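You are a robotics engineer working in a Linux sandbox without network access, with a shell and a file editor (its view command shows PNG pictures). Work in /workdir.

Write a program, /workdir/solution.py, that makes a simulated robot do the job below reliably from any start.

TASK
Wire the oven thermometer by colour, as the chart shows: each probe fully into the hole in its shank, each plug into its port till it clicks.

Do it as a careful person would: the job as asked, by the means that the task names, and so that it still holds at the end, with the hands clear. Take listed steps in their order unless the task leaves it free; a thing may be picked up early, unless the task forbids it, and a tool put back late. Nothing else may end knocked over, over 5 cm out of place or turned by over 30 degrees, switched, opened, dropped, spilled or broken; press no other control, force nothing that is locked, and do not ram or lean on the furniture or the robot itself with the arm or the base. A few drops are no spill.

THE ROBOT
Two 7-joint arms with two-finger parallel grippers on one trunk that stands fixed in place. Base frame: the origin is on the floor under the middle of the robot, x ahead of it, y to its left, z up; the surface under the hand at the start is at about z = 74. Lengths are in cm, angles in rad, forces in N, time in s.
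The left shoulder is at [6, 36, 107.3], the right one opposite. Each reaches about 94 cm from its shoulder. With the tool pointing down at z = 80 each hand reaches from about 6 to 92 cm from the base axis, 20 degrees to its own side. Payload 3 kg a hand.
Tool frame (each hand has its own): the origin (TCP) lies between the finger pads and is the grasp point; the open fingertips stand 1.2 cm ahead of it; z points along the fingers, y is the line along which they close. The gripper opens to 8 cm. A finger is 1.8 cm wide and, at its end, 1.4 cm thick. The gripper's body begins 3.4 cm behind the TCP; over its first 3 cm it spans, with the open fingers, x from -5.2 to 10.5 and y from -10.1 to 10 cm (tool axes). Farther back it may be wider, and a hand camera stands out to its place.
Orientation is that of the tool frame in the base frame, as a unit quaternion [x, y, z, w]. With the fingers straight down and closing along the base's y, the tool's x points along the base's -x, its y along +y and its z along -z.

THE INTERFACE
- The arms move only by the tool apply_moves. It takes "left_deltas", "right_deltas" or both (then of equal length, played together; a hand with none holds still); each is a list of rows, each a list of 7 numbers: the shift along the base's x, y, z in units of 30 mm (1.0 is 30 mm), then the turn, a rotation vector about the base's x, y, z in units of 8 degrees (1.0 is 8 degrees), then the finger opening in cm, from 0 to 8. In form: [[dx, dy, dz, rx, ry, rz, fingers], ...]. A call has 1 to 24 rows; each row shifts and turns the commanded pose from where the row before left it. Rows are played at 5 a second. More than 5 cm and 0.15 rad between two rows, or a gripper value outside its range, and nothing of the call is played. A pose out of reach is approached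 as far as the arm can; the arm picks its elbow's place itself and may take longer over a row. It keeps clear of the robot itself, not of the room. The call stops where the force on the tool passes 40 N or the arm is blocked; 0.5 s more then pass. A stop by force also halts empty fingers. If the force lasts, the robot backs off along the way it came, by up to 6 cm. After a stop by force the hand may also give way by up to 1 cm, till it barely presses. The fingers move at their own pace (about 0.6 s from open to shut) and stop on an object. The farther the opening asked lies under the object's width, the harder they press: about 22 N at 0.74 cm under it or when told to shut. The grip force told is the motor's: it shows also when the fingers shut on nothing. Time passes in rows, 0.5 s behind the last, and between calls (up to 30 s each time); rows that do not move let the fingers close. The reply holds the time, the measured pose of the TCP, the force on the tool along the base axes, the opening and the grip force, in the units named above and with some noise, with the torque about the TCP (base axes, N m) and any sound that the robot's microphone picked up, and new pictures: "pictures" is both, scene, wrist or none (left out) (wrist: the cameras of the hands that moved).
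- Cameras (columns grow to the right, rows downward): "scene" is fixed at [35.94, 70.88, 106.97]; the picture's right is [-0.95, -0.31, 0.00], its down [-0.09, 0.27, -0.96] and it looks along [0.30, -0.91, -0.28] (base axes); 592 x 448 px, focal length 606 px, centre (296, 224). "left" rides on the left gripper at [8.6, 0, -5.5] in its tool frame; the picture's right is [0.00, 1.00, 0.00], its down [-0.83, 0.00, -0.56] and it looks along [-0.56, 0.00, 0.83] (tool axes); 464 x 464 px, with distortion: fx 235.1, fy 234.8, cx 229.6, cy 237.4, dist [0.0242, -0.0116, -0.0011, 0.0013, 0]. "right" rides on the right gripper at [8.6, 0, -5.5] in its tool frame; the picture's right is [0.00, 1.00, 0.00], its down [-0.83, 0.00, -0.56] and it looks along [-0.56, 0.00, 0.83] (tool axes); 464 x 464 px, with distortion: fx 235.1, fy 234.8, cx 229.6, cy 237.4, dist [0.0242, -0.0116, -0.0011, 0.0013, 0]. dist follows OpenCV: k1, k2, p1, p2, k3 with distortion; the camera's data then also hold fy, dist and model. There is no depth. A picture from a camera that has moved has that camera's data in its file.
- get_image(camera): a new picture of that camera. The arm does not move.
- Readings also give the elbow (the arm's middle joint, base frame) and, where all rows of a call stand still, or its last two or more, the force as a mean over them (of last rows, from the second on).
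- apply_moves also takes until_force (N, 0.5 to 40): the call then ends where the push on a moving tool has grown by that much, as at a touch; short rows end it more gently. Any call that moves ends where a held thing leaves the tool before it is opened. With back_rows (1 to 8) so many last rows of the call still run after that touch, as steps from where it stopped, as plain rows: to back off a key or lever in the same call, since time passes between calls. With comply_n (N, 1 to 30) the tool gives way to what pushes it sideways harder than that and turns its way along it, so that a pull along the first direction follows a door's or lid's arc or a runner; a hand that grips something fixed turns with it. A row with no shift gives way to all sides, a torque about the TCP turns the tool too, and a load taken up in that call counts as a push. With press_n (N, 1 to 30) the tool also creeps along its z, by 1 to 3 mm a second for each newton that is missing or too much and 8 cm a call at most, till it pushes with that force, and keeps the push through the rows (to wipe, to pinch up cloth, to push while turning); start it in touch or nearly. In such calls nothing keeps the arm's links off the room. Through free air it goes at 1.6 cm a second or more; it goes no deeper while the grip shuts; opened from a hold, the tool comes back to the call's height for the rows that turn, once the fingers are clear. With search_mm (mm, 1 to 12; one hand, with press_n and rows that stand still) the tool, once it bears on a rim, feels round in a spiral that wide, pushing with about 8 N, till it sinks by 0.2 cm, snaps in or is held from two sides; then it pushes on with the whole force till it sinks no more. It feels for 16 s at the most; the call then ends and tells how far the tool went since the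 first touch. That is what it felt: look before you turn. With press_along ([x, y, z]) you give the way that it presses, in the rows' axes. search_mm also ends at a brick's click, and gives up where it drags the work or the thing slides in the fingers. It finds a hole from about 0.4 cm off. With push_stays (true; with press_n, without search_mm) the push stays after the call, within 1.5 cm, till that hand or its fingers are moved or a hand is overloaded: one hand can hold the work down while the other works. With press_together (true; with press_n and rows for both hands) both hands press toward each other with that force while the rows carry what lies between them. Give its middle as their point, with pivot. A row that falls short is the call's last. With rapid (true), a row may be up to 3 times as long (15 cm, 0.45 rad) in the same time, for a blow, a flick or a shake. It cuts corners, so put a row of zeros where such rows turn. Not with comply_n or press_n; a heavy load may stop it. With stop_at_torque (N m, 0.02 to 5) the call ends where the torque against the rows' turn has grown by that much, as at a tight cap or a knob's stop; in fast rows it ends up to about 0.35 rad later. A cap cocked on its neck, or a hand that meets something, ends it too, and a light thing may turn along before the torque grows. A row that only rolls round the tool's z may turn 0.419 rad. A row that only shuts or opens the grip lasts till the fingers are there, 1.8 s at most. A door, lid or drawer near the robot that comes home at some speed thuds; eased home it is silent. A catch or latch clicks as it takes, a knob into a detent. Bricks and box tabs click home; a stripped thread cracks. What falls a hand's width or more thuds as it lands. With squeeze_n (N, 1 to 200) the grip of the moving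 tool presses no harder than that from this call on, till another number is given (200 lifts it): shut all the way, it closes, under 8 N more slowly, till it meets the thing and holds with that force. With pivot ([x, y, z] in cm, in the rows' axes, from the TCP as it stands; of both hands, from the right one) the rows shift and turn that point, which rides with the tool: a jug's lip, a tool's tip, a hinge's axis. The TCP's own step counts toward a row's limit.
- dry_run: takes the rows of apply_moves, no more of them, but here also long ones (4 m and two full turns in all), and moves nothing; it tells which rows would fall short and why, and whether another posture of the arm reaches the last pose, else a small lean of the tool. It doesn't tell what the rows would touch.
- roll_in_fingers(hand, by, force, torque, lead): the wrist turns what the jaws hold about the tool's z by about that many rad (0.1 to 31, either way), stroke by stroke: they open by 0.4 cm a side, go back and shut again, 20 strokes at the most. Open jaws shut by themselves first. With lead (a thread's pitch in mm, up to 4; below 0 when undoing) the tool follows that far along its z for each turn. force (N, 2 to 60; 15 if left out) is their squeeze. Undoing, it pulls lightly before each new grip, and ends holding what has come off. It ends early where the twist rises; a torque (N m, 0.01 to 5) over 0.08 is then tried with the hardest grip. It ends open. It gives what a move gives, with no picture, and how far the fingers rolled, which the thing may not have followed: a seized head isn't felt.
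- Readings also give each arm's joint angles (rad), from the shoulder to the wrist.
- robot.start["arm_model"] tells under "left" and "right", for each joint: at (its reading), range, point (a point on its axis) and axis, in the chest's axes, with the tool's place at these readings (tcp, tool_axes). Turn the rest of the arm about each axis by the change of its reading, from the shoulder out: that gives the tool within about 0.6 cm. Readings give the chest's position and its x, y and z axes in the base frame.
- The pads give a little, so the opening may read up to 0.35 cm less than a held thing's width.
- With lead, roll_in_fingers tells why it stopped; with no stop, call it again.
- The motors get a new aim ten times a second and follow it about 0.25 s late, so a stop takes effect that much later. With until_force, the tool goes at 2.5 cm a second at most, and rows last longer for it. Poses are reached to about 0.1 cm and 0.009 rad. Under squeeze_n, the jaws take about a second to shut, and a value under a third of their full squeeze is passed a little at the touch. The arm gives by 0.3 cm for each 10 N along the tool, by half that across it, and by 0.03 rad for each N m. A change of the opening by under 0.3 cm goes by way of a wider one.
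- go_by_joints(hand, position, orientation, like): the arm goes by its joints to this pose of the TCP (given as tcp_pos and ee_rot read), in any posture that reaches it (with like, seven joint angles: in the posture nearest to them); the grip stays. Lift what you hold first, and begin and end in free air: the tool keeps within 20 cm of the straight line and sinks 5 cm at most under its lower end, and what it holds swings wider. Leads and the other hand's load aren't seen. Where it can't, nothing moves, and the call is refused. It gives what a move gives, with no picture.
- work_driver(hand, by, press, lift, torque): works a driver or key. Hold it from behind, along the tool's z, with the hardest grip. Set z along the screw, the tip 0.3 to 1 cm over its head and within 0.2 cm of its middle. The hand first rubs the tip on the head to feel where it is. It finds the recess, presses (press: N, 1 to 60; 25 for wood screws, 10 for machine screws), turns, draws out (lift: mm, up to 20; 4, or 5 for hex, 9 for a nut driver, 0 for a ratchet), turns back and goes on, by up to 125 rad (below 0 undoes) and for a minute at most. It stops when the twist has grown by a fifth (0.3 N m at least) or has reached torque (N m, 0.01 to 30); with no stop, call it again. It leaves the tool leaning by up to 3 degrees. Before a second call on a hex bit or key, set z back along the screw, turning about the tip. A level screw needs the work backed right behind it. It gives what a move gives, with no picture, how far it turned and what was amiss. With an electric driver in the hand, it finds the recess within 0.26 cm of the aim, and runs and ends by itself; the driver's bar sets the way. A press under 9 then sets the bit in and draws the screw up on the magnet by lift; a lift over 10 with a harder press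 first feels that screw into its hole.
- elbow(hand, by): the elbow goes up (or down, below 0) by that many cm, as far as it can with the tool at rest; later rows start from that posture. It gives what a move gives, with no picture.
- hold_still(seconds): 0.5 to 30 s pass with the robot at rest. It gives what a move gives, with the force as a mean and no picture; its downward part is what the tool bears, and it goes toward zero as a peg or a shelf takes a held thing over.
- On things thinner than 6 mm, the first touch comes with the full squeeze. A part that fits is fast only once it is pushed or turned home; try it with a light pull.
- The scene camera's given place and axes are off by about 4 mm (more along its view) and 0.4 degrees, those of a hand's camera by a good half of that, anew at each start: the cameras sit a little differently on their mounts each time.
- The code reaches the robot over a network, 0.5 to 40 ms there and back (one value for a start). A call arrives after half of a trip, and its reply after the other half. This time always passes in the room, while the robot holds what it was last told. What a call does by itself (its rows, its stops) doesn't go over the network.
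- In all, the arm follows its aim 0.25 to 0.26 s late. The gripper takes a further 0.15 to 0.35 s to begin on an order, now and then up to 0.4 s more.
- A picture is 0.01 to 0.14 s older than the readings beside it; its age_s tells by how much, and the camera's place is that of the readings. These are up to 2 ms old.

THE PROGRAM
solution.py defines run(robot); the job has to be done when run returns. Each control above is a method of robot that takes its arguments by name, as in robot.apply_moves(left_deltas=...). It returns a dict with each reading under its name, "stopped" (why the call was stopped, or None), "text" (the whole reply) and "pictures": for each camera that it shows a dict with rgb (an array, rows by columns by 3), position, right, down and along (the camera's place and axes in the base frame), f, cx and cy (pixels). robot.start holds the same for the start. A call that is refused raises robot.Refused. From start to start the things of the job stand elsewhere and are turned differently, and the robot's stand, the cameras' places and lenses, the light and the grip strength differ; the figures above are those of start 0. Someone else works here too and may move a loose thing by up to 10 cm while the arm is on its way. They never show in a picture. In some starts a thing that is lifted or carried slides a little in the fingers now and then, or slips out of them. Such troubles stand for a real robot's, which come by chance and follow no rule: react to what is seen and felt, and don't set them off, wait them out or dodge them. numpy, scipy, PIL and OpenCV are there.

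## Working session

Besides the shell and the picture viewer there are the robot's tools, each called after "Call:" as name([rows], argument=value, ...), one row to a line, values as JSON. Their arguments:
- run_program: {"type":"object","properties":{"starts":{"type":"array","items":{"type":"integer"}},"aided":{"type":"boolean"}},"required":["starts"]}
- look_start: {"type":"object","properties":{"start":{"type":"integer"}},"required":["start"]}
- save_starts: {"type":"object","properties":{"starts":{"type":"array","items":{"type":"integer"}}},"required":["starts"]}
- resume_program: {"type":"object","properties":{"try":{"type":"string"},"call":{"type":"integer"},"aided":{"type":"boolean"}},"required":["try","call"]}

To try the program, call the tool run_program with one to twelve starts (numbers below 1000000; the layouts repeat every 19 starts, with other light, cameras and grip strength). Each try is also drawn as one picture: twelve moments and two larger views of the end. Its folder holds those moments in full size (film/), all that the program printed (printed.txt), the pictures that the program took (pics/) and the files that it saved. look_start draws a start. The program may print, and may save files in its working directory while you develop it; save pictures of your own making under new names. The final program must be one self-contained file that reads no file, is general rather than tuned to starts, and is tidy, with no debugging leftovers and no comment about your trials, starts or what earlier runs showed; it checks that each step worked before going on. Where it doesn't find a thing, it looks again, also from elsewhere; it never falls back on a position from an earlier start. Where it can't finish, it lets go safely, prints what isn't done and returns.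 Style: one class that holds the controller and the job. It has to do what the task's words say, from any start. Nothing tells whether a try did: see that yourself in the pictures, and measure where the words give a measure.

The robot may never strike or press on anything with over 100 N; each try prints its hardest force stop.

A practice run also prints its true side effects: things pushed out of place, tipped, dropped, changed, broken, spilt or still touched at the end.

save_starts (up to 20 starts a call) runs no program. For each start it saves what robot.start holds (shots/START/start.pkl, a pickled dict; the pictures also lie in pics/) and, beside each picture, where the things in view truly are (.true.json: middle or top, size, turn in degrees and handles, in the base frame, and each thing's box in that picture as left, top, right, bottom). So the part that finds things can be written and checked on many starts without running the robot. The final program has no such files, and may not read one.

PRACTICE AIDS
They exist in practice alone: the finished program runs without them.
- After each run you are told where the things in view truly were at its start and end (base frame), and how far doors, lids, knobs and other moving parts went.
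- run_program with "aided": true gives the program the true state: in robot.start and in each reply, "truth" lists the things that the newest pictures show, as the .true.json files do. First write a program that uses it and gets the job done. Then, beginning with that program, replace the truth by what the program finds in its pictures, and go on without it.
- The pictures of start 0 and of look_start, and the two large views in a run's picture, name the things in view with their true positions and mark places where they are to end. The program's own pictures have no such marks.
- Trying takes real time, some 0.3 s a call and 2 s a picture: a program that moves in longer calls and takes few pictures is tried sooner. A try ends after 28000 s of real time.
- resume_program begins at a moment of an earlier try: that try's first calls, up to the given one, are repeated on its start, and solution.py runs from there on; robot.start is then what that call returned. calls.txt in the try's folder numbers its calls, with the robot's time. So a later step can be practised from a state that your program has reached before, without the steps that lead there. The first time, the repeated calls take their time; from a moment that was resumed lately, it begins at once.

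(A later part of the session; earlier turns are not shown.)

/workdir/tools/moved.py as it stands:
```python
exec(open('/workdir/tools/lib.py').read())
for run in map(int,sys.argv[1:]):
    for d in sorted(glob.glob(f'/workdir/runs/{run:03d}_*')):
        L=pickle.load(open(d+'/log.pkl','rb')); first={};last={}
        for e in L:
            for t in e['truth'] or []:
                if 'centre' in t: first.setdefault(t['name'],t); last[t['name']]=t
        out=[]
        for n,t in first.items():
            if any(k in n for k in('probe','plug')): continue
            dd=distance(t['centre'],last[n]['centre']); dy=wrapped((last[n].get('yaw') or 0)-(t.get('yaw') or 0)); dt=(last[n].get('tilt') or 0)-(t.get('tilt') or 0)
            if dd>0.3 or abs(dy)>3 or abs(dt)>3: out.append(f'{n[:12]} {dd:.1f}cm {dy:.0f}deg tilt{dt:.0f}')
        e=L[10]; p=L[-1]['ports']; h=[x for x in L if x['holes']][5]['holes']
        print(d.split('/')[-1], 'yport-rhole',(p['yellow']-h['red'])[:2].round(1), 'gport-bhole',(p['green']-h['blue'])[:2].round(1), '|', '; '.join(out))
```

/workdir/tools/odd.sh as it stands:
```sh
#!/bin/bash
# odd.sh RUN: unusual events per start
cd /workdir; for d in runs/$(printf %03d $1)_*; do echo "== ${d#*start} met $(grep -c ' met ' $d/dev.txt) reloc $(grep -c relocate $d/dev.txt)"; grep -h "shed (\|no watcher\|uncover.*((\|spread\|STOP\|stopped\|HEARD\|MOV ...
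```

Call:
run_program(starts=[59,79,43,64,68,69,71,61,74,65,66,115], aided=true)

```text
start 59: the program ran to its end; ended at 537 s after 311 calls; force stops 0; side effects: none; picture: runs/029_start59/film.png
truly, at the start (base frame, cm): red probe lead middle [56.5, 25.4, 74.5]; red plug middle [43.8, 31.5, 74.6], turned 64.0 degrees; red probe middle [43.5, 27.2, 74.6], turned 64.0 degrees; yellow probe lead middle [68.1, 36.1, 74.2]; yellow plug middle [54.2, 31.3, 74.6], turned 116.0 degrees; yellow probe middle [57.4, 28.4, 74.6], turned 116.0 degrees; green probe lead middle [56.6, -14.3, 74.2]; green plug middle [41.9, -15.2, 74.6], turned 101.0 degrees; green probe middle [44.2, -18.8, 74.6], turned 101.0 degrees; blue probe lead middle [68.4, -24.2, 74.2]; blue plug middle [54.9, -18.1, 74.6], turned 73.0 degrees; blue probe middle [55.3, -22.4, 74.6], turned 73.0 degrees; blue-tied lamb shank middle [69.5, -4.9, 77.2], turned 1.0 degrees; yellow tomato half middle [60.1, 50.3, 75.7], turned 90.0 degrees; red tomato half middle [53.5, 50.3, 75.7], turned 90.0 degrees; goat cheese round middle [66.8, 50.3, 75.7], turned -120.0 degrees
truly, at the end (base frame, cm): red probe lead middle [62.3, 16.9, 79.4]; red plug middle [56.1, 13.0, 78.3], turned -152.0 degrees; red probe middle [66.0, 15.4, 80.6], turned 111.0 degrees; yellow probe lead middle [64.9, 10.4, 84.2]; yellow plug middle [56.2, 9.9, 78.3], turned -150.0 degrees; yellow probe middle [66.1, 8.6, 80.6], turned 75.0 degrees; green probe lead middle [63.5, 0.4, 80.9]; green plug middle [56.3, 6.8, 78.3], turned -28.0 degrees; green probe middle [66.2, 1.8, 80.7], turned 95.0 degrees; blue probe lead middle [63.9, -6.2, 80.6]; blue plug middle [56.4, 3.6, 78.3], turned 149.0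 degrees; blue probe middle [66.3, -5.0, 80.6], turned 77.0 degrees; red tomato half middle [53.5, 50.3, 75.7], turned 90.0 degrees; yellow tomato half middle [60.1, 50.3, 75.7], turned 90.0 degrees; goat cheese round middle [66.8, 50.3, 75.7], turned -120.0 degrees; slate board middle [63.5, 53.7, 74.3], turned -90.0 degrees
Not done: the green probe is in, but may not be fully home; the blue plug is in, but may not be fully home.

start 79: the program ran to its end; ended at 586 s after 330 calls; force stops 0; side effects: none; picture: runs/029_start79/film.png
truly, at the start (base frame, cm): red probe lead middle [68.5, 28.4, 74.3]; red plug middle [55.9, 36.1, 74.6], turned 66.0 degrees; red probe middle [55.9, 31.6, 74.6], turned 70.0 degrees; yellow probe lead middle [59.4, 24.2, 74.3]; yellow plug middle [44.9, 21.9, 74.6], turned 105.0 degrees; yellow probe middle [47.5, 18.5, 74.6], turned 106.0 degrees; green probe lead middle [64.2, -4.0, 77.5]; green plug middle [52.1, -10.5, 74.6], turned 126.0 degrees; green probe middle [55.7, -12.8, 74.6], turned 126.0 degrees; blue probe lead middle [58.7, -22.9, 74.2]; blue plug middle [44.4, -26.5, 74.6], turned 111.0 degrees; blue probe middle [47.3, -29.6, 74.6], turned 111.0 degrees; red-tied lamb shank middle [75.3, 9.8, 77.2], turned -5.0 degrees; oven thermometer middle [58.1, 1.0, 75.6], turned -85.0 degrees; red tomato half middle [58.5, 45.3, 75.7], turned 90.0 degrees; yellow-tied lamb shank middle [74.8, 3.1, 77.2], turned -5.0 degrees
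truly, at the end (base frame, cm): red probe lead middle [65.2, 7.6, 82.2]; red plug middle [59.4, 5.9, 78.3], turned -151.0 degrees; red probe middle [72.1, 9.9, 80.6], turned 86.0 degrees; yellow probe lead middle [67.2, 7.4, 79.8]; yellow plug middle [59.7, 2.8, 78.3], turned 119.0 degrees; yellow probe middle [71.7, 3.3, 80.6], turned -72.0 degrees; green probe lead middle [68.8, 1.5, 81.0]; green plug middle [60.0, -0.2, 78.3], turned 153.0 degrees; green probe middle [71.0, -3.4, 80.6], turned 90.0 degrees; blue probe lead middle [68.4, -12.1, 79.9]; blue plug middle [60.3, -3.4, 78.3], turned 65.0 degrees; blue probe middle [70.6, -10.2, 80.6], turned 63.0 degrees; red tomato half middle [58.5, 45.3, 75.7], turned 90.0 degrees; yellow tomato half middle [65.1, 45.3, 75.7], turned 90.0 degrees; yellow tomato half middle [58.5, 52.1, 75.7], turned 90.0 degrees; red tomato half middle [65.1, 52.1, 75.7], turned 90.0 degrees
Done: all four probes and plugs are in.

start 43: the program ran to its end; ended at 654 s after 380 calls; force stops 0; side effects: none; picture: runs/029_start43/film.png
truly, at the start (base frame, cm): red probe lead middle [69.0, 34.6, 74.2]; red plug middle [54.3, 32.4, 74.6], turned 122.0 degrees; red probe middle [57.8, 29.8, 74.6], turned 122.0 degrees; yellow probe lead middle [61.5, 19.4, 74.2]; yellow plug middle [48.7, 24.5, 74.6], turned 59.0 degrees; yellow probe middle [48.1, 20.2, 74.6], turned 59.0 degrees; green probe lead middle [64.7, -19.2, 74.3]; green plug middle [50.2, -16.1, 74.6], turned 89.0 degrees; green probe middle [51.8, -20.2, 74.6], turned 89.0 degrees; blue probe lead middle [63.7, -20.9, 74.3]; blue plug middle [50.6, -27.0, 74.6], turned 109.0 degrees; blue probe middle [53.6, -29.6, 74.6], turned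 123.0 degrees; red-tied lamb shank middle [69.4, 12.1, 77.2], turned 1.0 degrees; red tomato half middle [53.5, 45.3, 75.7], turned 90.0 degrees; yellow-tied lamb shank middle [69.5, 5.3, 77.2], turned 1.0 degrees; yellow tomato half middle [60.1, 45.3, 75.7], turned 90.0 degrees
truly, at the end (base frame, cm): red probe lead middle [64.9, 12.7, 80.1]; red plug middle [55.7, 4.3, 78.3], turned 20.0 degrees; red probe middle [66.3, 12.0, 80.6], turned 93.0 degrees; yellow probe lead middle [63.3, 6.5, 84.6]; yellow plug middle [55.9, 1.2, 78.3], turned -138.0 degrees; yellow probe middle [66.3, 5.1, 80.6], turned 113.0 degrees; green probe lead middle [65.4, -8.3, 81.4]; green plug middle [56.1, -1.9, 78.3], turned 35.0 degrees; green probe middle [66.5, -1.6, 80.6], turned 95.0 degrees; blue probe lead middle [65.7, -10.9, 80.7]; blue plug middle [56.3, -5.0, 78.3], turned 152.0 degrees; blue probe middle [66.6, -8.5, 80.6], turned 81.0 degrees; red tomato half middle [53.5, 45.3, 75.7], turned 90.0 degrees; yellow tomato half middle [60.1, 45.3, 75.7], turned 90.0 degrees; goat cheese round middle [66.8, 45.3, 75.7], turned -120.0 degrees; slate board middle [63.5, 48.7, 74.3], turned -90.0 degrees
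Done: all four probes and plugs are in.

start 64: the program ran to its end; ended at 604 s after 347 calls; force stops 0; side effects: none; picture: runs/029_start64/film.png
truly, at the start (base frame, cm): red probe lead middle [61.9, 24.0, 74.2]; red plug middle [47.0, 23.3, 74.6], turned 114.0 degrees; red probe middle [50.1, 20.2, 74.6], turned 114.0 degrees; yellow probe lead middle [59.6, 5.7, 74.2]; yellow plug middle [48.3, 5.8, 74.6], turned 61.0 degrees; yellow probe middle [47.7, 1.6, 74.6], turned 61.0 degrees; green probe lead middle [66.2, -28.0, 74.2]; green plug middle [51.6, -26.4, 74.6], turned 91.0 degrees; green probe middle [53.3, -30.4, 74.6], turned 91.0 degrees; blue probe lead middle [72.2, -37.3, 74.2]; blue plug middle [57.5, -38.3, 74.6], turned 101.0 degrees; blue probe middle [59.8, -41.9, 74.6], turned 101.0 degrees; red-tied lamb shank middle [68.6, 1.4, 77.2], turned 3.0 degrees; yellow-tied lamb shank middle [68.9, -5.4, 77.2], turned 3.0 degrees; goat cheese round middle [66.8, 35.3, 75.7], turned -120.0 degrees; yellow tomato half middle [60.1, 35.3, 75.7], turned 90.0 degrees
truly, at the end (base frame, cm): red probe lead middle [63.5, 3.0, 80.2]; red plug middle [54.7, -6.2, 78.3], turned -157.0 degrees; red probe middle [65.4, 1.2, 80.6], turned 104.0 degrees; yellow probe lead middle [59.1, -2.0, 80.1]; yellow plug middle [54.7, -9.3, 78.3], turned 28.0 degrees; yellow probe middle [65.8, -5.6, 80.6], turned 120.0 degrees; green probe lead middle [63.9, -18.0, 83.7]; green plug middle [54.7, -12.5, 78.3], turned 66.0 degrees; green probe middle [66.2, -12.4, 80.6], turned 98.0 degrees; blue probe lead middle [67.4, -17.1, 82.3]; blue plug middle [54.6, -15.6, 78.3], turned 63.0 degrees; blue probe middle [66.6, -19.2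, 80.6], turned 97.0 degrees; red tomato half middle [53.5, 35.3, 75.7], turned 90.0 degrees; yellow tomato half middle [60.1, 35.3, 75.7], turned 90.0 degrees; goat cheese round middle [66.8, 35.3, 75.7], turned -120.0 degrees; yellow tomato half middle [53.5, 42.1, 75.7], turned 90.0 degrees
Done: all four probes and plugs are in.

start 68: the program ran to its end; ended at 579 s after 326 calls; force stops 0; side effects: none; picture: runs/029_start68/film.png
truly, at the start (base frame, cm): red probe lead middle [53.4, 22.8, 74.2]; red plug middle [41.7, 21.5, 74.6], turned 68.0 degrees; red probe middle [41.7, 17.2, 74.6], turned 68.0 degrees; yellow probe lead middle [68.0, 23.8, 74.2]; yellow plug middle [53.3, 25.1, 74.6], turned 92.0 degrees; yellow probe middle [55.1, 21.2, 74.6], turned 92.0 degrees; green probe lead middle [52.3, -12.4, 74.2]; green plug middle [39.4, -5.3, 74.6], turned 86.0 degrees; green probe middle [40.7, -9.4, 74.6], turned 86.0 degrees; blue probe lead middle [56.9, -34.6, 74.2]; blue plug middle [44.0, -27.3, 74.6], turned 68.0 degrees; blue probe middle [44.0, -31.6, 74.6], turned 68.0 degrees; blue-tied lamb shank middle [67.9, -10.7, 77.2], turned -3.0 degrees; oven thermometer middle [52.0, -1.1, 75.6], turned -94.0 degrees; green-tied lamb shank middle [68.3, -3.9, 77.2], turned -3.0 degrees; red-tied lamb shank middle [69.2, 9.7, 77.2], turned -3.0 degrees
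truly, at the end (base frame, cm): red probe lead middle [59.6, 12.5, 79.8]; red plug middle [54.2, 3.6, 78.3], turned 28.0 degrees; red probe middle [66.0, 9.8, 80.6], turned 107.0 degrees; yellow probe lead middle [62.9, 2.7, 81.1]; yellow plug middle [53.9, 0.5, 78.3], turned -153.0 degrees; yellow probe middle [65.6, 3.0, 80.6], turned 110.0 degrees; green probe lead middle [62.5, -8.6, 81.9]; green plug middle [53.7, -2.6, 78.3], turned 121.0 degrees; green probe middle [65.2, -3.8, 80.6], turned 95.0 degrees; blue probe lead middle [63.6, -12.6, 80.0]; blue plug middle [53.4, -5.7, 78.3], turned 52.0 degrees; blue probe middle [64.8, -10.6, 80.6], turned 65.0 degrees; green tea towel middle [38.8, -54.1, 76.0], its own corners [[39.5, -39.9, 74.1], [31.2, -53.8, 74.1], [48.3, -62.8, 74.1], [42.0, -46.0, 74.3]], 23% lying open; serving tray middle [65.5, -52.5, 75.2], turned -90.0 degrees; red-tied lamb shank middle [69.1, 9.7, 77.2], turned -4.0 degrees; blue-tied lamb shank middle [67.9, -10.7, 77.2], turned -3.0 degrees
Done: all four probes and plugs are in.

start 69: the program ran to its end; ended at 607 s after 352 calls; force stops 0; side effects: none; picture: runs/029_start69/film.png
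truly, at the start (base frame, cm): red probe lead middle [58.9, 29.8, 74.2]; red plug middle [44.4, 32.3, 74.6], turned 88.0 degrees; red probe middle [45.8, 28.2, 74.6], turned 88.0 degrees; yellow probe lead middle [71.9, 24.6, 74.2]; yellow plug middle [57.2, 25.7, 74.6], turned 93.0 degrees; yellow probe middle [59.0, 21.8, 74.6], turned 93.0 degrees; green probe lead middle [57.9, -5.7, 74.2]; green plug middle [45.1, 1.5, 74.6], turned 85.0 degrees; green probe middle [46.3, -2.6, 74.6], turned 85.0 degrees; blue probe lead middle [66.4, -13.9, 74.2]; blue plug middle [51.7, -14.9, 74.6], turned 121.0 degrees; blue probe middle [55.2, -17.4, 74.6], turned 121.0 degrees; red-tied lamb shank middle [74.3, 16.3, 77.2], turned 0.0 degrees; oven thermometer middle [58.7, 4.3, 75.6], turned -82.0 degrees; yellow-tied lamb shank middle [74.3, 9.5, 77.2], turned 0.0 degrees; blue-tied lamb shank middle [74.3, -4.1, 77.2], turned 0.0 degrees
truly, at the end (base frame, cm): red probe lead middle [66.9, 17.0, 80.4]; red plug middle [59.7, 9.2, 78.3], turned -2.0 degrees; red probe middle [71.2, 16.3, 80.6], turned 112.0 degrees; yellow probe lead middle [67.8, 14.6, 81.5]; yellow plug middle [60.1, 6.1, 78.3], turned -35.0 degrees; yellow probe middle [71.2, 9.4, 80.6], turned 113.0 degrees; green probe lead middle [68.7, -0.1, 81.0]; green plug middle [60.6, 3.1, 78.3], turned 114.0 degrees; green probe middle [71.1, 2.5, 80.6], turned 96.0 degrees; blue probe lead middle [68.6, -5.7, 80.5]; blue plug middle [61.0, 0.0, 78.3], turned -145.0 degrees; blue probe middle [71.2, -4.2, 80.6], turned 68.0 degrees; red tomato half middle [58.5, 50.3, 75.7], turned 90.0 degrees; green tea towel middle [43.8, -49.1, 76.0], its own corners [[44.5, -34.9, 74.1], [36.2, -48.7, 74.1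], [53.4, -57.7, 74.1], [47.0, -41.0, 74.3]], 23% lying open; slate board middle [68.5, 53.7, 74.3], turned -90.0 degrees; serving tray middle [70.5, -47.5, 75.2], turned -90.0 degrees
Done: all four probes and plugs are in.

start 71: the program ran to its end; ended at 554 s after 313 calls; force stops 0; side effects: none; picture: runs/029_start71/film.png
truly, at the start (base frame, cm): red probe lead middle [55.9, 20.6, 74.2]; red plug middle [44.9, 30.4, 74.6], turned 56.0 degrees; red probe middle [43.9, 26.2, 74.6], turned 56.0 degrees; yellow probe lead middle [63.8, 16.4, 74.3]; yellow plug middle [49.5, 18.2, 74.6], turned 82.0 degrees; yellow probe middle [50.6, 14.0, 74.6], turned 82.0 degrees; green probe lead middle [52.3, -12.2, 74.2]; green plug middle [39.0, -10.0, 74.6], turned 121.0 degrees; green probe middle [42.4, -12.6, 74.6], turned 121.0 degrees; blue probe lead middle [57.8, -30.9, 74.2]; blue plug middle [43.8, -26.3, 74.6], turned 79.0 degrees; blue probe middle [44.6, -30.6, 74.6], turned 79.0 degrees; red-tied lamb shank middle [68.2, 9.2, 77.2], turned 2.0 degrees; red tomato half middle [53.5, 45.3, 75.7], turned 90.0 degrees; yellow tomato half middle [60.1, 45.3, 75.7], turned 90.0 degrees; blue-tied lamb shank middle [68.8, -11.2, 77.2], turned 2.0 degrees
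truly, at the end (base frame, cm): red probe lead middle [60.9, 9.2, 79.3]; red plug middle [53.2, 4.4, 78.3], turned -153.0 degrees; red probe middle [65.1, 9.0, 80.6], turned 104.0 degrees; yellow probe lead middle [63.1, 8.1, 82.8]; yellow plug middle [53.8, 1.3, 78.3], turned -61.0 degrees; yellow probe middle [65.3, 2.2, 80.6], turned 113.0 degrees; green probe lead middle [62.5, -8.2, 81.8]; green plug middle [54.4, -1.7, 78.3], turned 154.0 degrees; green probe middle [65.5, -4.6, 80.6], turned 103.0 degrees; blue probe lead middle [64.1, -13.3, 80.2]; blue plug middle [54.9, -4.8, 78.3], turned 62.0 degrees; blue probe middle [65.7, -11.4, 80.6], turned 46.0 degrees; red tomato half middle [53.5, 45.3, 75.7], turned 90.0 degrees; yellow tomato half middle [60.1, 45.3, 75.7], turned 90.0 degrees; goat cheese round middle [66.8, 45.3, 75.7], turned -120.0 degrees; slate board middle [63.5, 48.7, 74.3], turned -90.0 degrees
Done: all four probes and plugs are in.

start 61: the program ran to its end; ended at 564 s after 319 calls; force stops 0; side effects: none; picture: runs/029_start61/film.png
truly, at the start (base frame, cm): red probe lead middle [73.7, 31.7, 74.2]; red plug middle [59.1, 32.3, 74.6], turned 92.0 degrees; red probe middle [61.0, 28.4, 74.6], turned 108.0 degrees; yellow probe lead middle [64.8, 23.6, 74.2]; yellow plug middle [51.0, 18.6, 74.6], turned 118.0 degrees; yellow probe middle [54.2, 15.7, 74.6], turned 118.0 degrees; green probe lead middle [55.2, -20.2, 74.2]; green plug middle [43.2, -11.8, 74.6], turned 63.0 degrees; green probe middle [42.7, -16.1, 74.6], turned 62.0 degrees; blue probe lead middle [55.4, -35.1, 74.2]; blue plug middle [42.5, -27.9, 74.6], turned 68.0 degrees; blue probe middle [42.5, -32.2, 74.6], turned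 68.0 degrees; oven thermometer middle [54.6, -1.6, 75.6], turned -90.0 degrees; blue-tied lamb shank middle [69.3, -9.1, 77.2], turned 0.0 degrees; green-tied lamb shank middle [69.3, -2.3, 77.2], turned 0.0 degrees; red-tied lamb shank middle [69.3, 11.3, 77.2], turned 0.0 degrees
truly, at the end (base frame, cm): red probe lead middle [64.7, 11.9, 80.3]; red plug middle [56.3, 3.2, 78.3], turned -31.0 degrees; red probe middle [66.2, 11.2, 80.6], turned 85.0 degrees; yellow probe lead middle [65.2, 8.6, 82.8]; yellow plug middle [56.3, 0.0, 78.3], turned -56.0 degrees; yellow probe middle [66.2, 4.4, 80.6], turned 113.0 degrees; green probe lead middle [65.2, -8.1, 82.4]; green plug middle [56.3, -3.1, 78.3], turned 58.0 degrees; green probe middle [66.1, -2.4, 80.6], turned 93.0 degrees; blue probe lead middle [64.9, -11.8, 79.8]; blue plug middle [56.3, -6.2, 78.3], turned -27.0 degrees; blue probe middle [66.2, -9.2, 80.6], turned 67.0 degrees; yellow tomato half middle [60.1, 45.3, 75.7], turned 90.0 degrees; goat cheese round middle [66.8, 45.3, 75.7], turned -120.0 degrees; slate board middle [63.5, 48.7, 74.3], turned -90.0 degrees; green tea towel middle [38.8, -54.1, 76.0], its own corners [[39.5, -39.9, 74.1], [31.2, -53.7, 74.1], [48.4, -62.7, 74.1], [42.0, -46.0, 74.3]], 23% lying open
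Done: all four probes and plugs are in.

start 74: the program ran to its end; ended at 611 s after 341 calls; force stops 0; side effects: none; picture: runs/029_start74/film.png
truly, at the start (base frame, cm): red probe lead middle [84.1, 33.5, 74.2]; red plug middle [69.7, 34.6, 74.6], turned 86.0 degrees; red probe middle [71.0, 30.5, 74.6], turned 86.0 degrees; yellow probe lead middle [61.3, 23.8, 74.2]; yellow plug middle [48.7, 28.6, 74.6], turned 57.0 degrees; yellow probe middle [47.9, 24.4, 74.6], turned 56.0 degrees; green probe lead middle [68.3, -11.0, 74.2]; green plug middle [53.9, -8.1, 74.6], turned 86.0 degrees; green probe middle [55.2, -12.2, 74.6], turned 86.0 degrees; blue probe lead middle [60.4, -21.4, 74.2]; blue plug middle [45.8, -18.9, 74.6], turned 87.0 degrees; blue probe middle [47.3, -22.9, 74.6], turned 87.0 degrees; red tomato half middle [58.5, 50.3, 75.7], turned 90.0 degrees; oven thermometer middle [57.3, 7.3, 75.6], turned -92.0 degrees; red-tied lamb shank middle [74.2, 17.0, 77.2], turned -1.0 degrees; yellow tomato half middle [65.1, 50.3, 75.7], turned 90.0 degrees
truly, at the end (base frame, cm): red probe lead middle [70.0, 18.4, 80.3]; red plug middle [59.2, 12.0, 78.3], turned -36.0 degrees; red probe middle [71.0, 16.9, 80.6], turned 85.0 degrees; yellow probe lead middle [66.4, 14.7, 79.9]; yellow plug middle [59.1, 8.9, 78.3], turned -61.0 degrees; yellow probe middle [70.9, 10.1, 80.6], turned 111.0 degrees; green probe lead middle [69.4, 3.0, 81.0]; green plug middle [59.1, 5.8, 78.3], turned 60.0 degrees; green probe middle [71.0, 3.3, 80.6], turned 93.0 degrees; blue probe lead middle [65.8, -4.5, 79.9]; blue plug middle [59.0, 2.7, 78.3], turned -29.0 degrees; blue probe middle [70.8, -3.4, 80.6], turned 67.0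 degrees; red tomato half middle [58.5, 50.3, 75.7], turned 90.0 degrees; yellow tomato half middle [65.1, 50.3, 75.7], turned 90.0 degrees; yellow tomato half middle [58.5, 57.1, 75.7], turned 90.0 degrees; red tomato half middle [65.1, 57.1, 75.7], turned 90.0 degrees
Done: all four probes and plugs are in.

start 65: the program ran to its end; ended at 602 s after 340 calls; force stops 0; side effects: none; picture: runs/029_start65/film.png
truly, at the start (base frame, cm): red probe lead middle [59.7, 35.0, 74.2]; red plug middle [44.9, 33.8, 74.6], turned 116.0 degrees; red probe middle [48.1, 30.9, 74.6], turned 116.0 degrees; yellow probe lead middle [61.7, 22.7, 74.2]; yellow plug middle [47.0, 22.5, 74.6], turned 98.0 degrees; yellow probe middle [49.1, 18.8, 74.6], turned 98.0 degrees; green probe lead middle [57.0, -14.0, 74.2]; green plug middle [43.9, -7.3, 74.6], turned 89.0 degrees; green probe middle [45.4, -11.4, 74.6], turned 88.0 degrees; blue probe lead middle [57.4, -29.7, 74.2]; blue plug middle [44.6, -22.3, 74.6], turned 67.0 degrees; blue probe middle [44.6, -26.6, 74.6], turned 67.0 degrees; red-tied lamb shank middle [67.6, 10.8, 77.2], turned 1.0 degrees; blue-tied lamb shank middle [68.0, -9.6, 77.2], turned 1.0 degrees; red tomato half middle [53.5, 45.3, 75.7], turned 90.0 degrees; yellow tomato half middle [60.1, 45.3, 75.7], turned 90.0 degrees
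truly, at the end (base frame, cm): red probe lead middle [64.0, 13.0, 80.1]; red plug middle [53.9, 7.4, 78.3], turned -61.0 degrees; red probe middle [64.4, 10.6, 80.6], turned 103.0 degrees; yellow probe lead middle [65.4, 6.6, 80.9]; yellow plug middle [54.1, 4.3, 78.3], turned -151.0 degrees; yellow probe middle [64.6, 3.9, 80.6], turned 113.0 degrees; green probe lead middle [62.6, -7.1, 81.6]; green plug middle [54.2, 1.2, 78.3], turned 90.0 degrees; green probe middle [64.9, -3.1, 80.6], turned 96.0 degrees; blue probe lead middle [63.6, -8.8, 81.0]; blue plug middle [54.3, -1.9, 78.3], turned -24.0 degrees; blue probe middle [64.9, -9.7, 80.6], turned 68.0 degrees; red tomato half middle [53.5, 45.3, 75.7], turned 90.0 degrees; yellow tomato half middle [60.1, 45.3, 75.7], turned 90.0 degrees; yellow tomato half middle [53.5, 52.1, 75.7], turned 90.0 degrees; goat cheese round middle [66.8, 45.3, 75.7], turned -120.0 degrees
Done: all four probes and plugs are in.

start 66: the program ran to its end; ended at 651 s after 369 calls; force stops 0; side effects: none; picture: runs/029_start66/film.png
truly, at the start (base frame, cm): red probe lead middle [76.8, 25.2, 74.2]; red plug middle [62.0, 25.4, 74.6], turned 96.0 degrees; red probe middle [64.1, 21.6, 74.6], turned 96.0 degrees; yellow probe lead middle [66.6, 13.4, 74.2]; yellow plug middle [53.7, 17.1, 74.6], turned 61.0 degrees; yellow probe middle [53.2, 12.8, 74.6], turned 61.0 degrees; green probe lead middle [59.4, -18.5, 74.3]; green plug middle [46.9, -14.1, 74.6], turned 120.0 degrees; green probe middle [50.3, -16.7, 74.6], turned 120.0 degrees; blue probe lead middle [60.9, -37.6, 74.2]; blue plug middle [48.8, -30.0, 74.6], turned 55.0 degrees; blue probe middle [47.8, -34.2, 74.6], turned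 55.0 degrees; red-tied lamb shank middle [68.8, 6.5, 77.2], turned 1.0 degrees; goat cheese round middle [66.8, 40.3, 75.7], turned -120.0 degrees; yellow tomato half middle [60.1, 40.3, 75.7], turned 90.0 degrees; red tomato half middle [53.5, 40.3, 75.7], turned 90.0 degrees
truly, at the end (base frame, cm): red probe lead middle [66.4, 6.0, 80.9]; red plug middle [54.5, 1.4, 78.3], turned 28.0 degrees; red probe middle [65.6, 6.4, 80.6], turned 86.0 degrees; yellow probe lead middle [60.8, 3.8, 81.5]; yellow plug middle [54.7, -1.7, 78.3], turned -91.0 degrees; yellow probe middle [65.8, -0.5, 80.6], turned 113.0 degrees; green probe lead middle [62.6, -11.4, 81.5]; green plug middle [54.8, -4.8, 78.3], turned 154.0 degrees; green probe middle [65.9, -7.2, 80.6], turned 95.0 degrees; blue probe lead middle [64.8, -15.3, 80.3]; blue plug middle [55.0, -7.9, 78.3], turned 62.0 degrees; blue probe middle [66.0, -14.0, 80.6], turned 61.0 degrees; slate board middle [63.5, 43.7, 74.3], turned -90.0 degrees; blue-tied lamb shank middle [69.1, -13.9, 77.2], turned 1.0 degrees; green tea towel middle [38.8, -59.1, 76.0], its own corners [[39.5, -44.9, 74.1], [31.2, -58.8, 74.1], [48.3, -67.8, 74.1], [42.0, -51.0, 74.3]], 23% lying open; serving tray middle [65.5, -57.5, 75.2], turned -90.0 degrees
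Done: all four probes and plugs are in.

start 115: the program ran to its end; ended at 563 s after 313 calls; force stops 0; side effects: none; picture: runs/029_start115/film.png
truly, at the start (base frame, cm): red probe lead middle [75.6, 34.0, 74.2]; red plug middle [61.8, 39.2, 74.6], turned 77.0 degrees; red probe middle [62.4, 34.9, 74.6], turned 77.0 degrees; yellow probe lead middle [78.1, 24.6, 74.2]; yellow plug middle [64.7, 29.7, 74.6], turned 68.0 degrees; yellow probe middle [64.6, 25.4, 74.6], turned 67.0 degrees; green probe lead middle [62.6, 2.4, 75.5]; green plug middle [51.7, -6.2, 74.6], turned 129.0 degrees; green probe middle [55.5, -8.3, 74.6], turned 129.0 degrees; blue probe lead middle [76.3, -16.8, 74.2]; blue plug middle [62.0, -20.3, 74.6], turned 111.0 degrees; blue probe middle [64.9, -23.5, 74.6], turned 111.0 degrees; red tomato half middle [63.5, 50.3, 75.7], turned 90.0 degrees; green tea towel middle [48.8, -49.1, 76.0], its own corners [[49.5, -34.9, 74.1], [41.2, -48.7, 74.1], [58.4, -57.7, 74.1], [52.0, -41.0, 74.3]], 23% lying open; yellow tomato half middle [70.1, 50.3, 75.7], turned 90.0 degrees; yellow tomato half middle [63.5, 57.1, 75.7], turned 90.0 degrees
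truly, at the end (base frame, cm): red probe lead middle [73.5, 19.6, 80.3]; red plug middle [63.9, 12.2, 78.3], turned -152.0 degrees; red probe middle [75.8, 16.7, 80.6], turned 91.0 degrees; yellow probe lead middle [72.7, 10.6, 84.4]; yellow plug middle [64.2, 9.1, 78.3], turned -132.0 degrees; yellow probe middle [75.8, 10.0, 80.6], turned 112.0 degrees; green probe lead middle [67.3, 8.2, 82.2]; green plug middle [64.6, 6.0, 78.3], turned 159.0 degrees; green probe middle [75.7, 3.3, 80.6], turned 94.0 degrees; blue probe lead middle [75.3, -2.9, 81.0]; blue plug middle [64.8, 2.9, 78.3], turned 61.0 degrees; blue probe middle [75.6, -3.6, 80.6], turned 62.0 degrees; red tomato half middle [63.5, 50.3, 75.7], turned 90.0 degrees; yellow tomato half middle [70.1, 50.3, 75.7], turned 90.0 degrees; green tea towel middle [48.8, -49.1, 76.0], its own corners [[49.5, -34.9, 74.1], [41.2, -48.7, 74.1], [58.4, -57.7, 74.1], [52.0, -41.0, 74.3]], 23% lying open; slate board middle [73.5, 53.7, 74.3], turned -90.0 degrees
Done: all four probes and plugs are in.
```

```bash
cd /workdir && ls && wc -l src/*.py && cat tools/build.sh
```

```text
__pycache__
pics
runs
shots
solution.py
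src
start0
tools
view
   82 src/a_head.py
  379 src/b_vision.py
   44 src/c_calib.py
 1058 src/d_job.py
 1563 total
#!/bin/bash
# build.sh dev | final
cd /workdir
if [ "$1" = final ]; then cat src/[a-d]_*.py | grep -v '# DEV$' > solution.py; else cat src/[a-d]_*.py tools/dev.py > solution.py; fi
python3 -m py_compile solution.py && wc -l solution.py
```

```bash
cd /workdir && python3 tools/brief.py 29 59 200 | head -120; tools/odd.sh 29 | head -60; python3 tools/moved.py 29
```

```text
== 029_start59
table 74.01
 33:rr 0.93 took1.14 C17/23/13 W29/78/4 fit0.48/0.52/1.34 p+0.8b3.00 T- sock0.61/0.05 sock0.71/0.11 aim0.14 met1.42 push(0.02,3.67,1N) e1 105s] 
 62:yr 0.93 took1.14 C17/23/19 W29/78/4 fit0.54/0.54/1.71 p+1.3b2.87 T1.4 C17/48/0 T0.2 <[79 143s] shed ((0.70 23.11) (0.00 48.31))> C17/66/0 T-0.2 <[82 146s] shed ((0.70 23.11) (0.00 48.31) (0.00 66.31))> C17/-15/0 T1.4 <[85 150s] shed ((0.70 23.11) (0.00 48.31) (0.00 66.31) (1.30 -15.29))> sock0.86/0.05 aim0.01 met1.36 push(0.04,3.55,1N) e2 163s] 
 101:br 0.88 took1.15 C17/-11/13 W29/90/6 fit0.64/0.19/1.48 p+1.2b2.86 T- sock0.84/0.09 aim0.01 met1.29 push(0.06,3.53,1N) e1 219s] 
 128:gr 0.95 reloc1.11 L2 140:gr 0.99 took1.15 C17/6/19 W29/102/6 fit0.68/0.60/1.62 p+1.1b3.06 T- sock0.73/0.05 aim0.03 met1.29 push(0.08,3.45,0N) <[161 288s] short right ([65.26  1.69 82.11] 5.96 46.45) ([65.25  1.71 82.99] 5.96 47.12) (1.62 1.31 -1.02 1.76 1.82 0.19 -0.50)> push(0.15,3.61,19N) e19 e11 e7 296s] FAILED e True False
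 179:yl 0.95 took1.13 C11/-62/5 W26/115/6 fit0.45/0.47/3.99 p+2.0b1.84 T- sock1.00/0.05 aim0.01 met0.08 sear(0.05,1.35,0N) e2 349s] 
 206:rl 0.79 reloc1.10 L2 218:rl 0.97 took1.13 C11/-62/5 W26/115/6 fit0.52/0.53/-1.00 p-0.2b1.82 T- sock1.00/0.01 aim0.13 met0.09 sear(0.09,1.41,1N) e0 417s] 
 250:gl 0.98 took1.16 C11/62/5 W26/115/6 fit0.51/0.52/-0.32 p-0.0b1.94 T- sock1.00/0.03 aim0.03 met0.15 sear(0.11,1.39,1N) e1 467s] 
275:bl 0.91 took1.12 C11/62/5 W26/115/6 fit0.51/0.31/9.13 p+7.7b1.74 T- sock1.00/0.07 aim0.02 met-0.11 sear(0.25,0.73,2N) push(0.25,0.77,-0N) push(0.26,0.98,-1N) <[296 510s] short right ([55.91  2.77 78.08] 62.62 50.54) ([55.93  2.79 79.13] 62.64 51.12) (-0.05 0.96 0.56 2.17 -0.44 -0.54 -0.49)> push(0.20,1.24,20N) e21 e11 e7 518s] FAILED g True False
<[306 522s] review ((red probe))> <[310 534s] review ()> <[311 537s] end cpu 15.67>
== 115 met 8 reloc 3
[140 258s] shed ((0.90 -8.97) (inf -26.97))
[182 334s] uncover yellow ((right green plug))
== 43 met 12 reloc 4
== 59 met 8 reloc 2
[79 143s] shed ((0.70 23.11) (0.00 48.31))
[82 146s] shed ((0.70 23.11) (0.00 48.31) (0.00 66.31))
[85 150s] shed ((0.70 23.11) (0.00 48.31) (0.00 66.31) (1.30 -15.29))
[169 296s] RESULT green probe True False
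[304 518s] RESULT blue plug True False
[306 522s] review ((red probe))
== 61 met 9 reloc 3
== 64 met 9 reloc 5
== 65 met 9 reloc 5
== 66 met 8 reloc 8
[152 278s] shed ((1.40 -16.99) (inf -28.99))
== 68 met 8 reloc 5
== 69 met 9 reloc 5
== 71 met 8 reloc 3
[142 262s] shed ((1.40 -20.27) (inf -44.27))
== 74 met 9 reloc 5
== 79 met 10 reloc 3
029_start115 yport-rhole [-11.6  -7.7] gport-bhole [-11.1   9.6] | 
029_start43 yport-rhole [-10.4 -10.7] gport-bhole [-10.4   6.7] | 
029_start59 yport-rhole [-9.9 -5.5] gport-bhole [-10.1  12. ] | 
029_start61 yport-rhole [ -9.9 -11.3] gport-bhole [-9.9  6.1] | 
029_start64 yport-rhole [-10.8 -10.6] gport-bhole [-11.9   6.7] | yellow tomat 9.5cm 0deg tilt0
029_start65 yport-rhole [-10.5  -6.4] gport-bhole [-10.8  10.9] | 
029_start66 yport-rhole [-11.1  -8. ] gport-bhole [-11.2   9.3] | 
029_start68 yport-rhole [-12.1  -9.3] gport-bhole [-11.2   8. ] | 
029_start69 yport-rhole [-11.1 -10.1] gport-bhole [-10.7   7.1] | green-tied l 0.2cm 6deg tilt0
029_start71 yport-rhole [-11.3  -7.6] gport-bhole [-11.4   9.7] | 
029_start74 yport-rhole [-12.   -8.1] gport-bhole [-11.9   9.2] | yellow-tied  0.2cm 4deg tilt0; goat cheese  6.7cm 100deg tilt0; yellow tomat 9.5cm 0deg tilt0
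029_start79 yport-rhole [-12.6  -7.3] gport-bhole [-10.5  10. ] | red-tied lam 0.1cm 4deg tilt0
```

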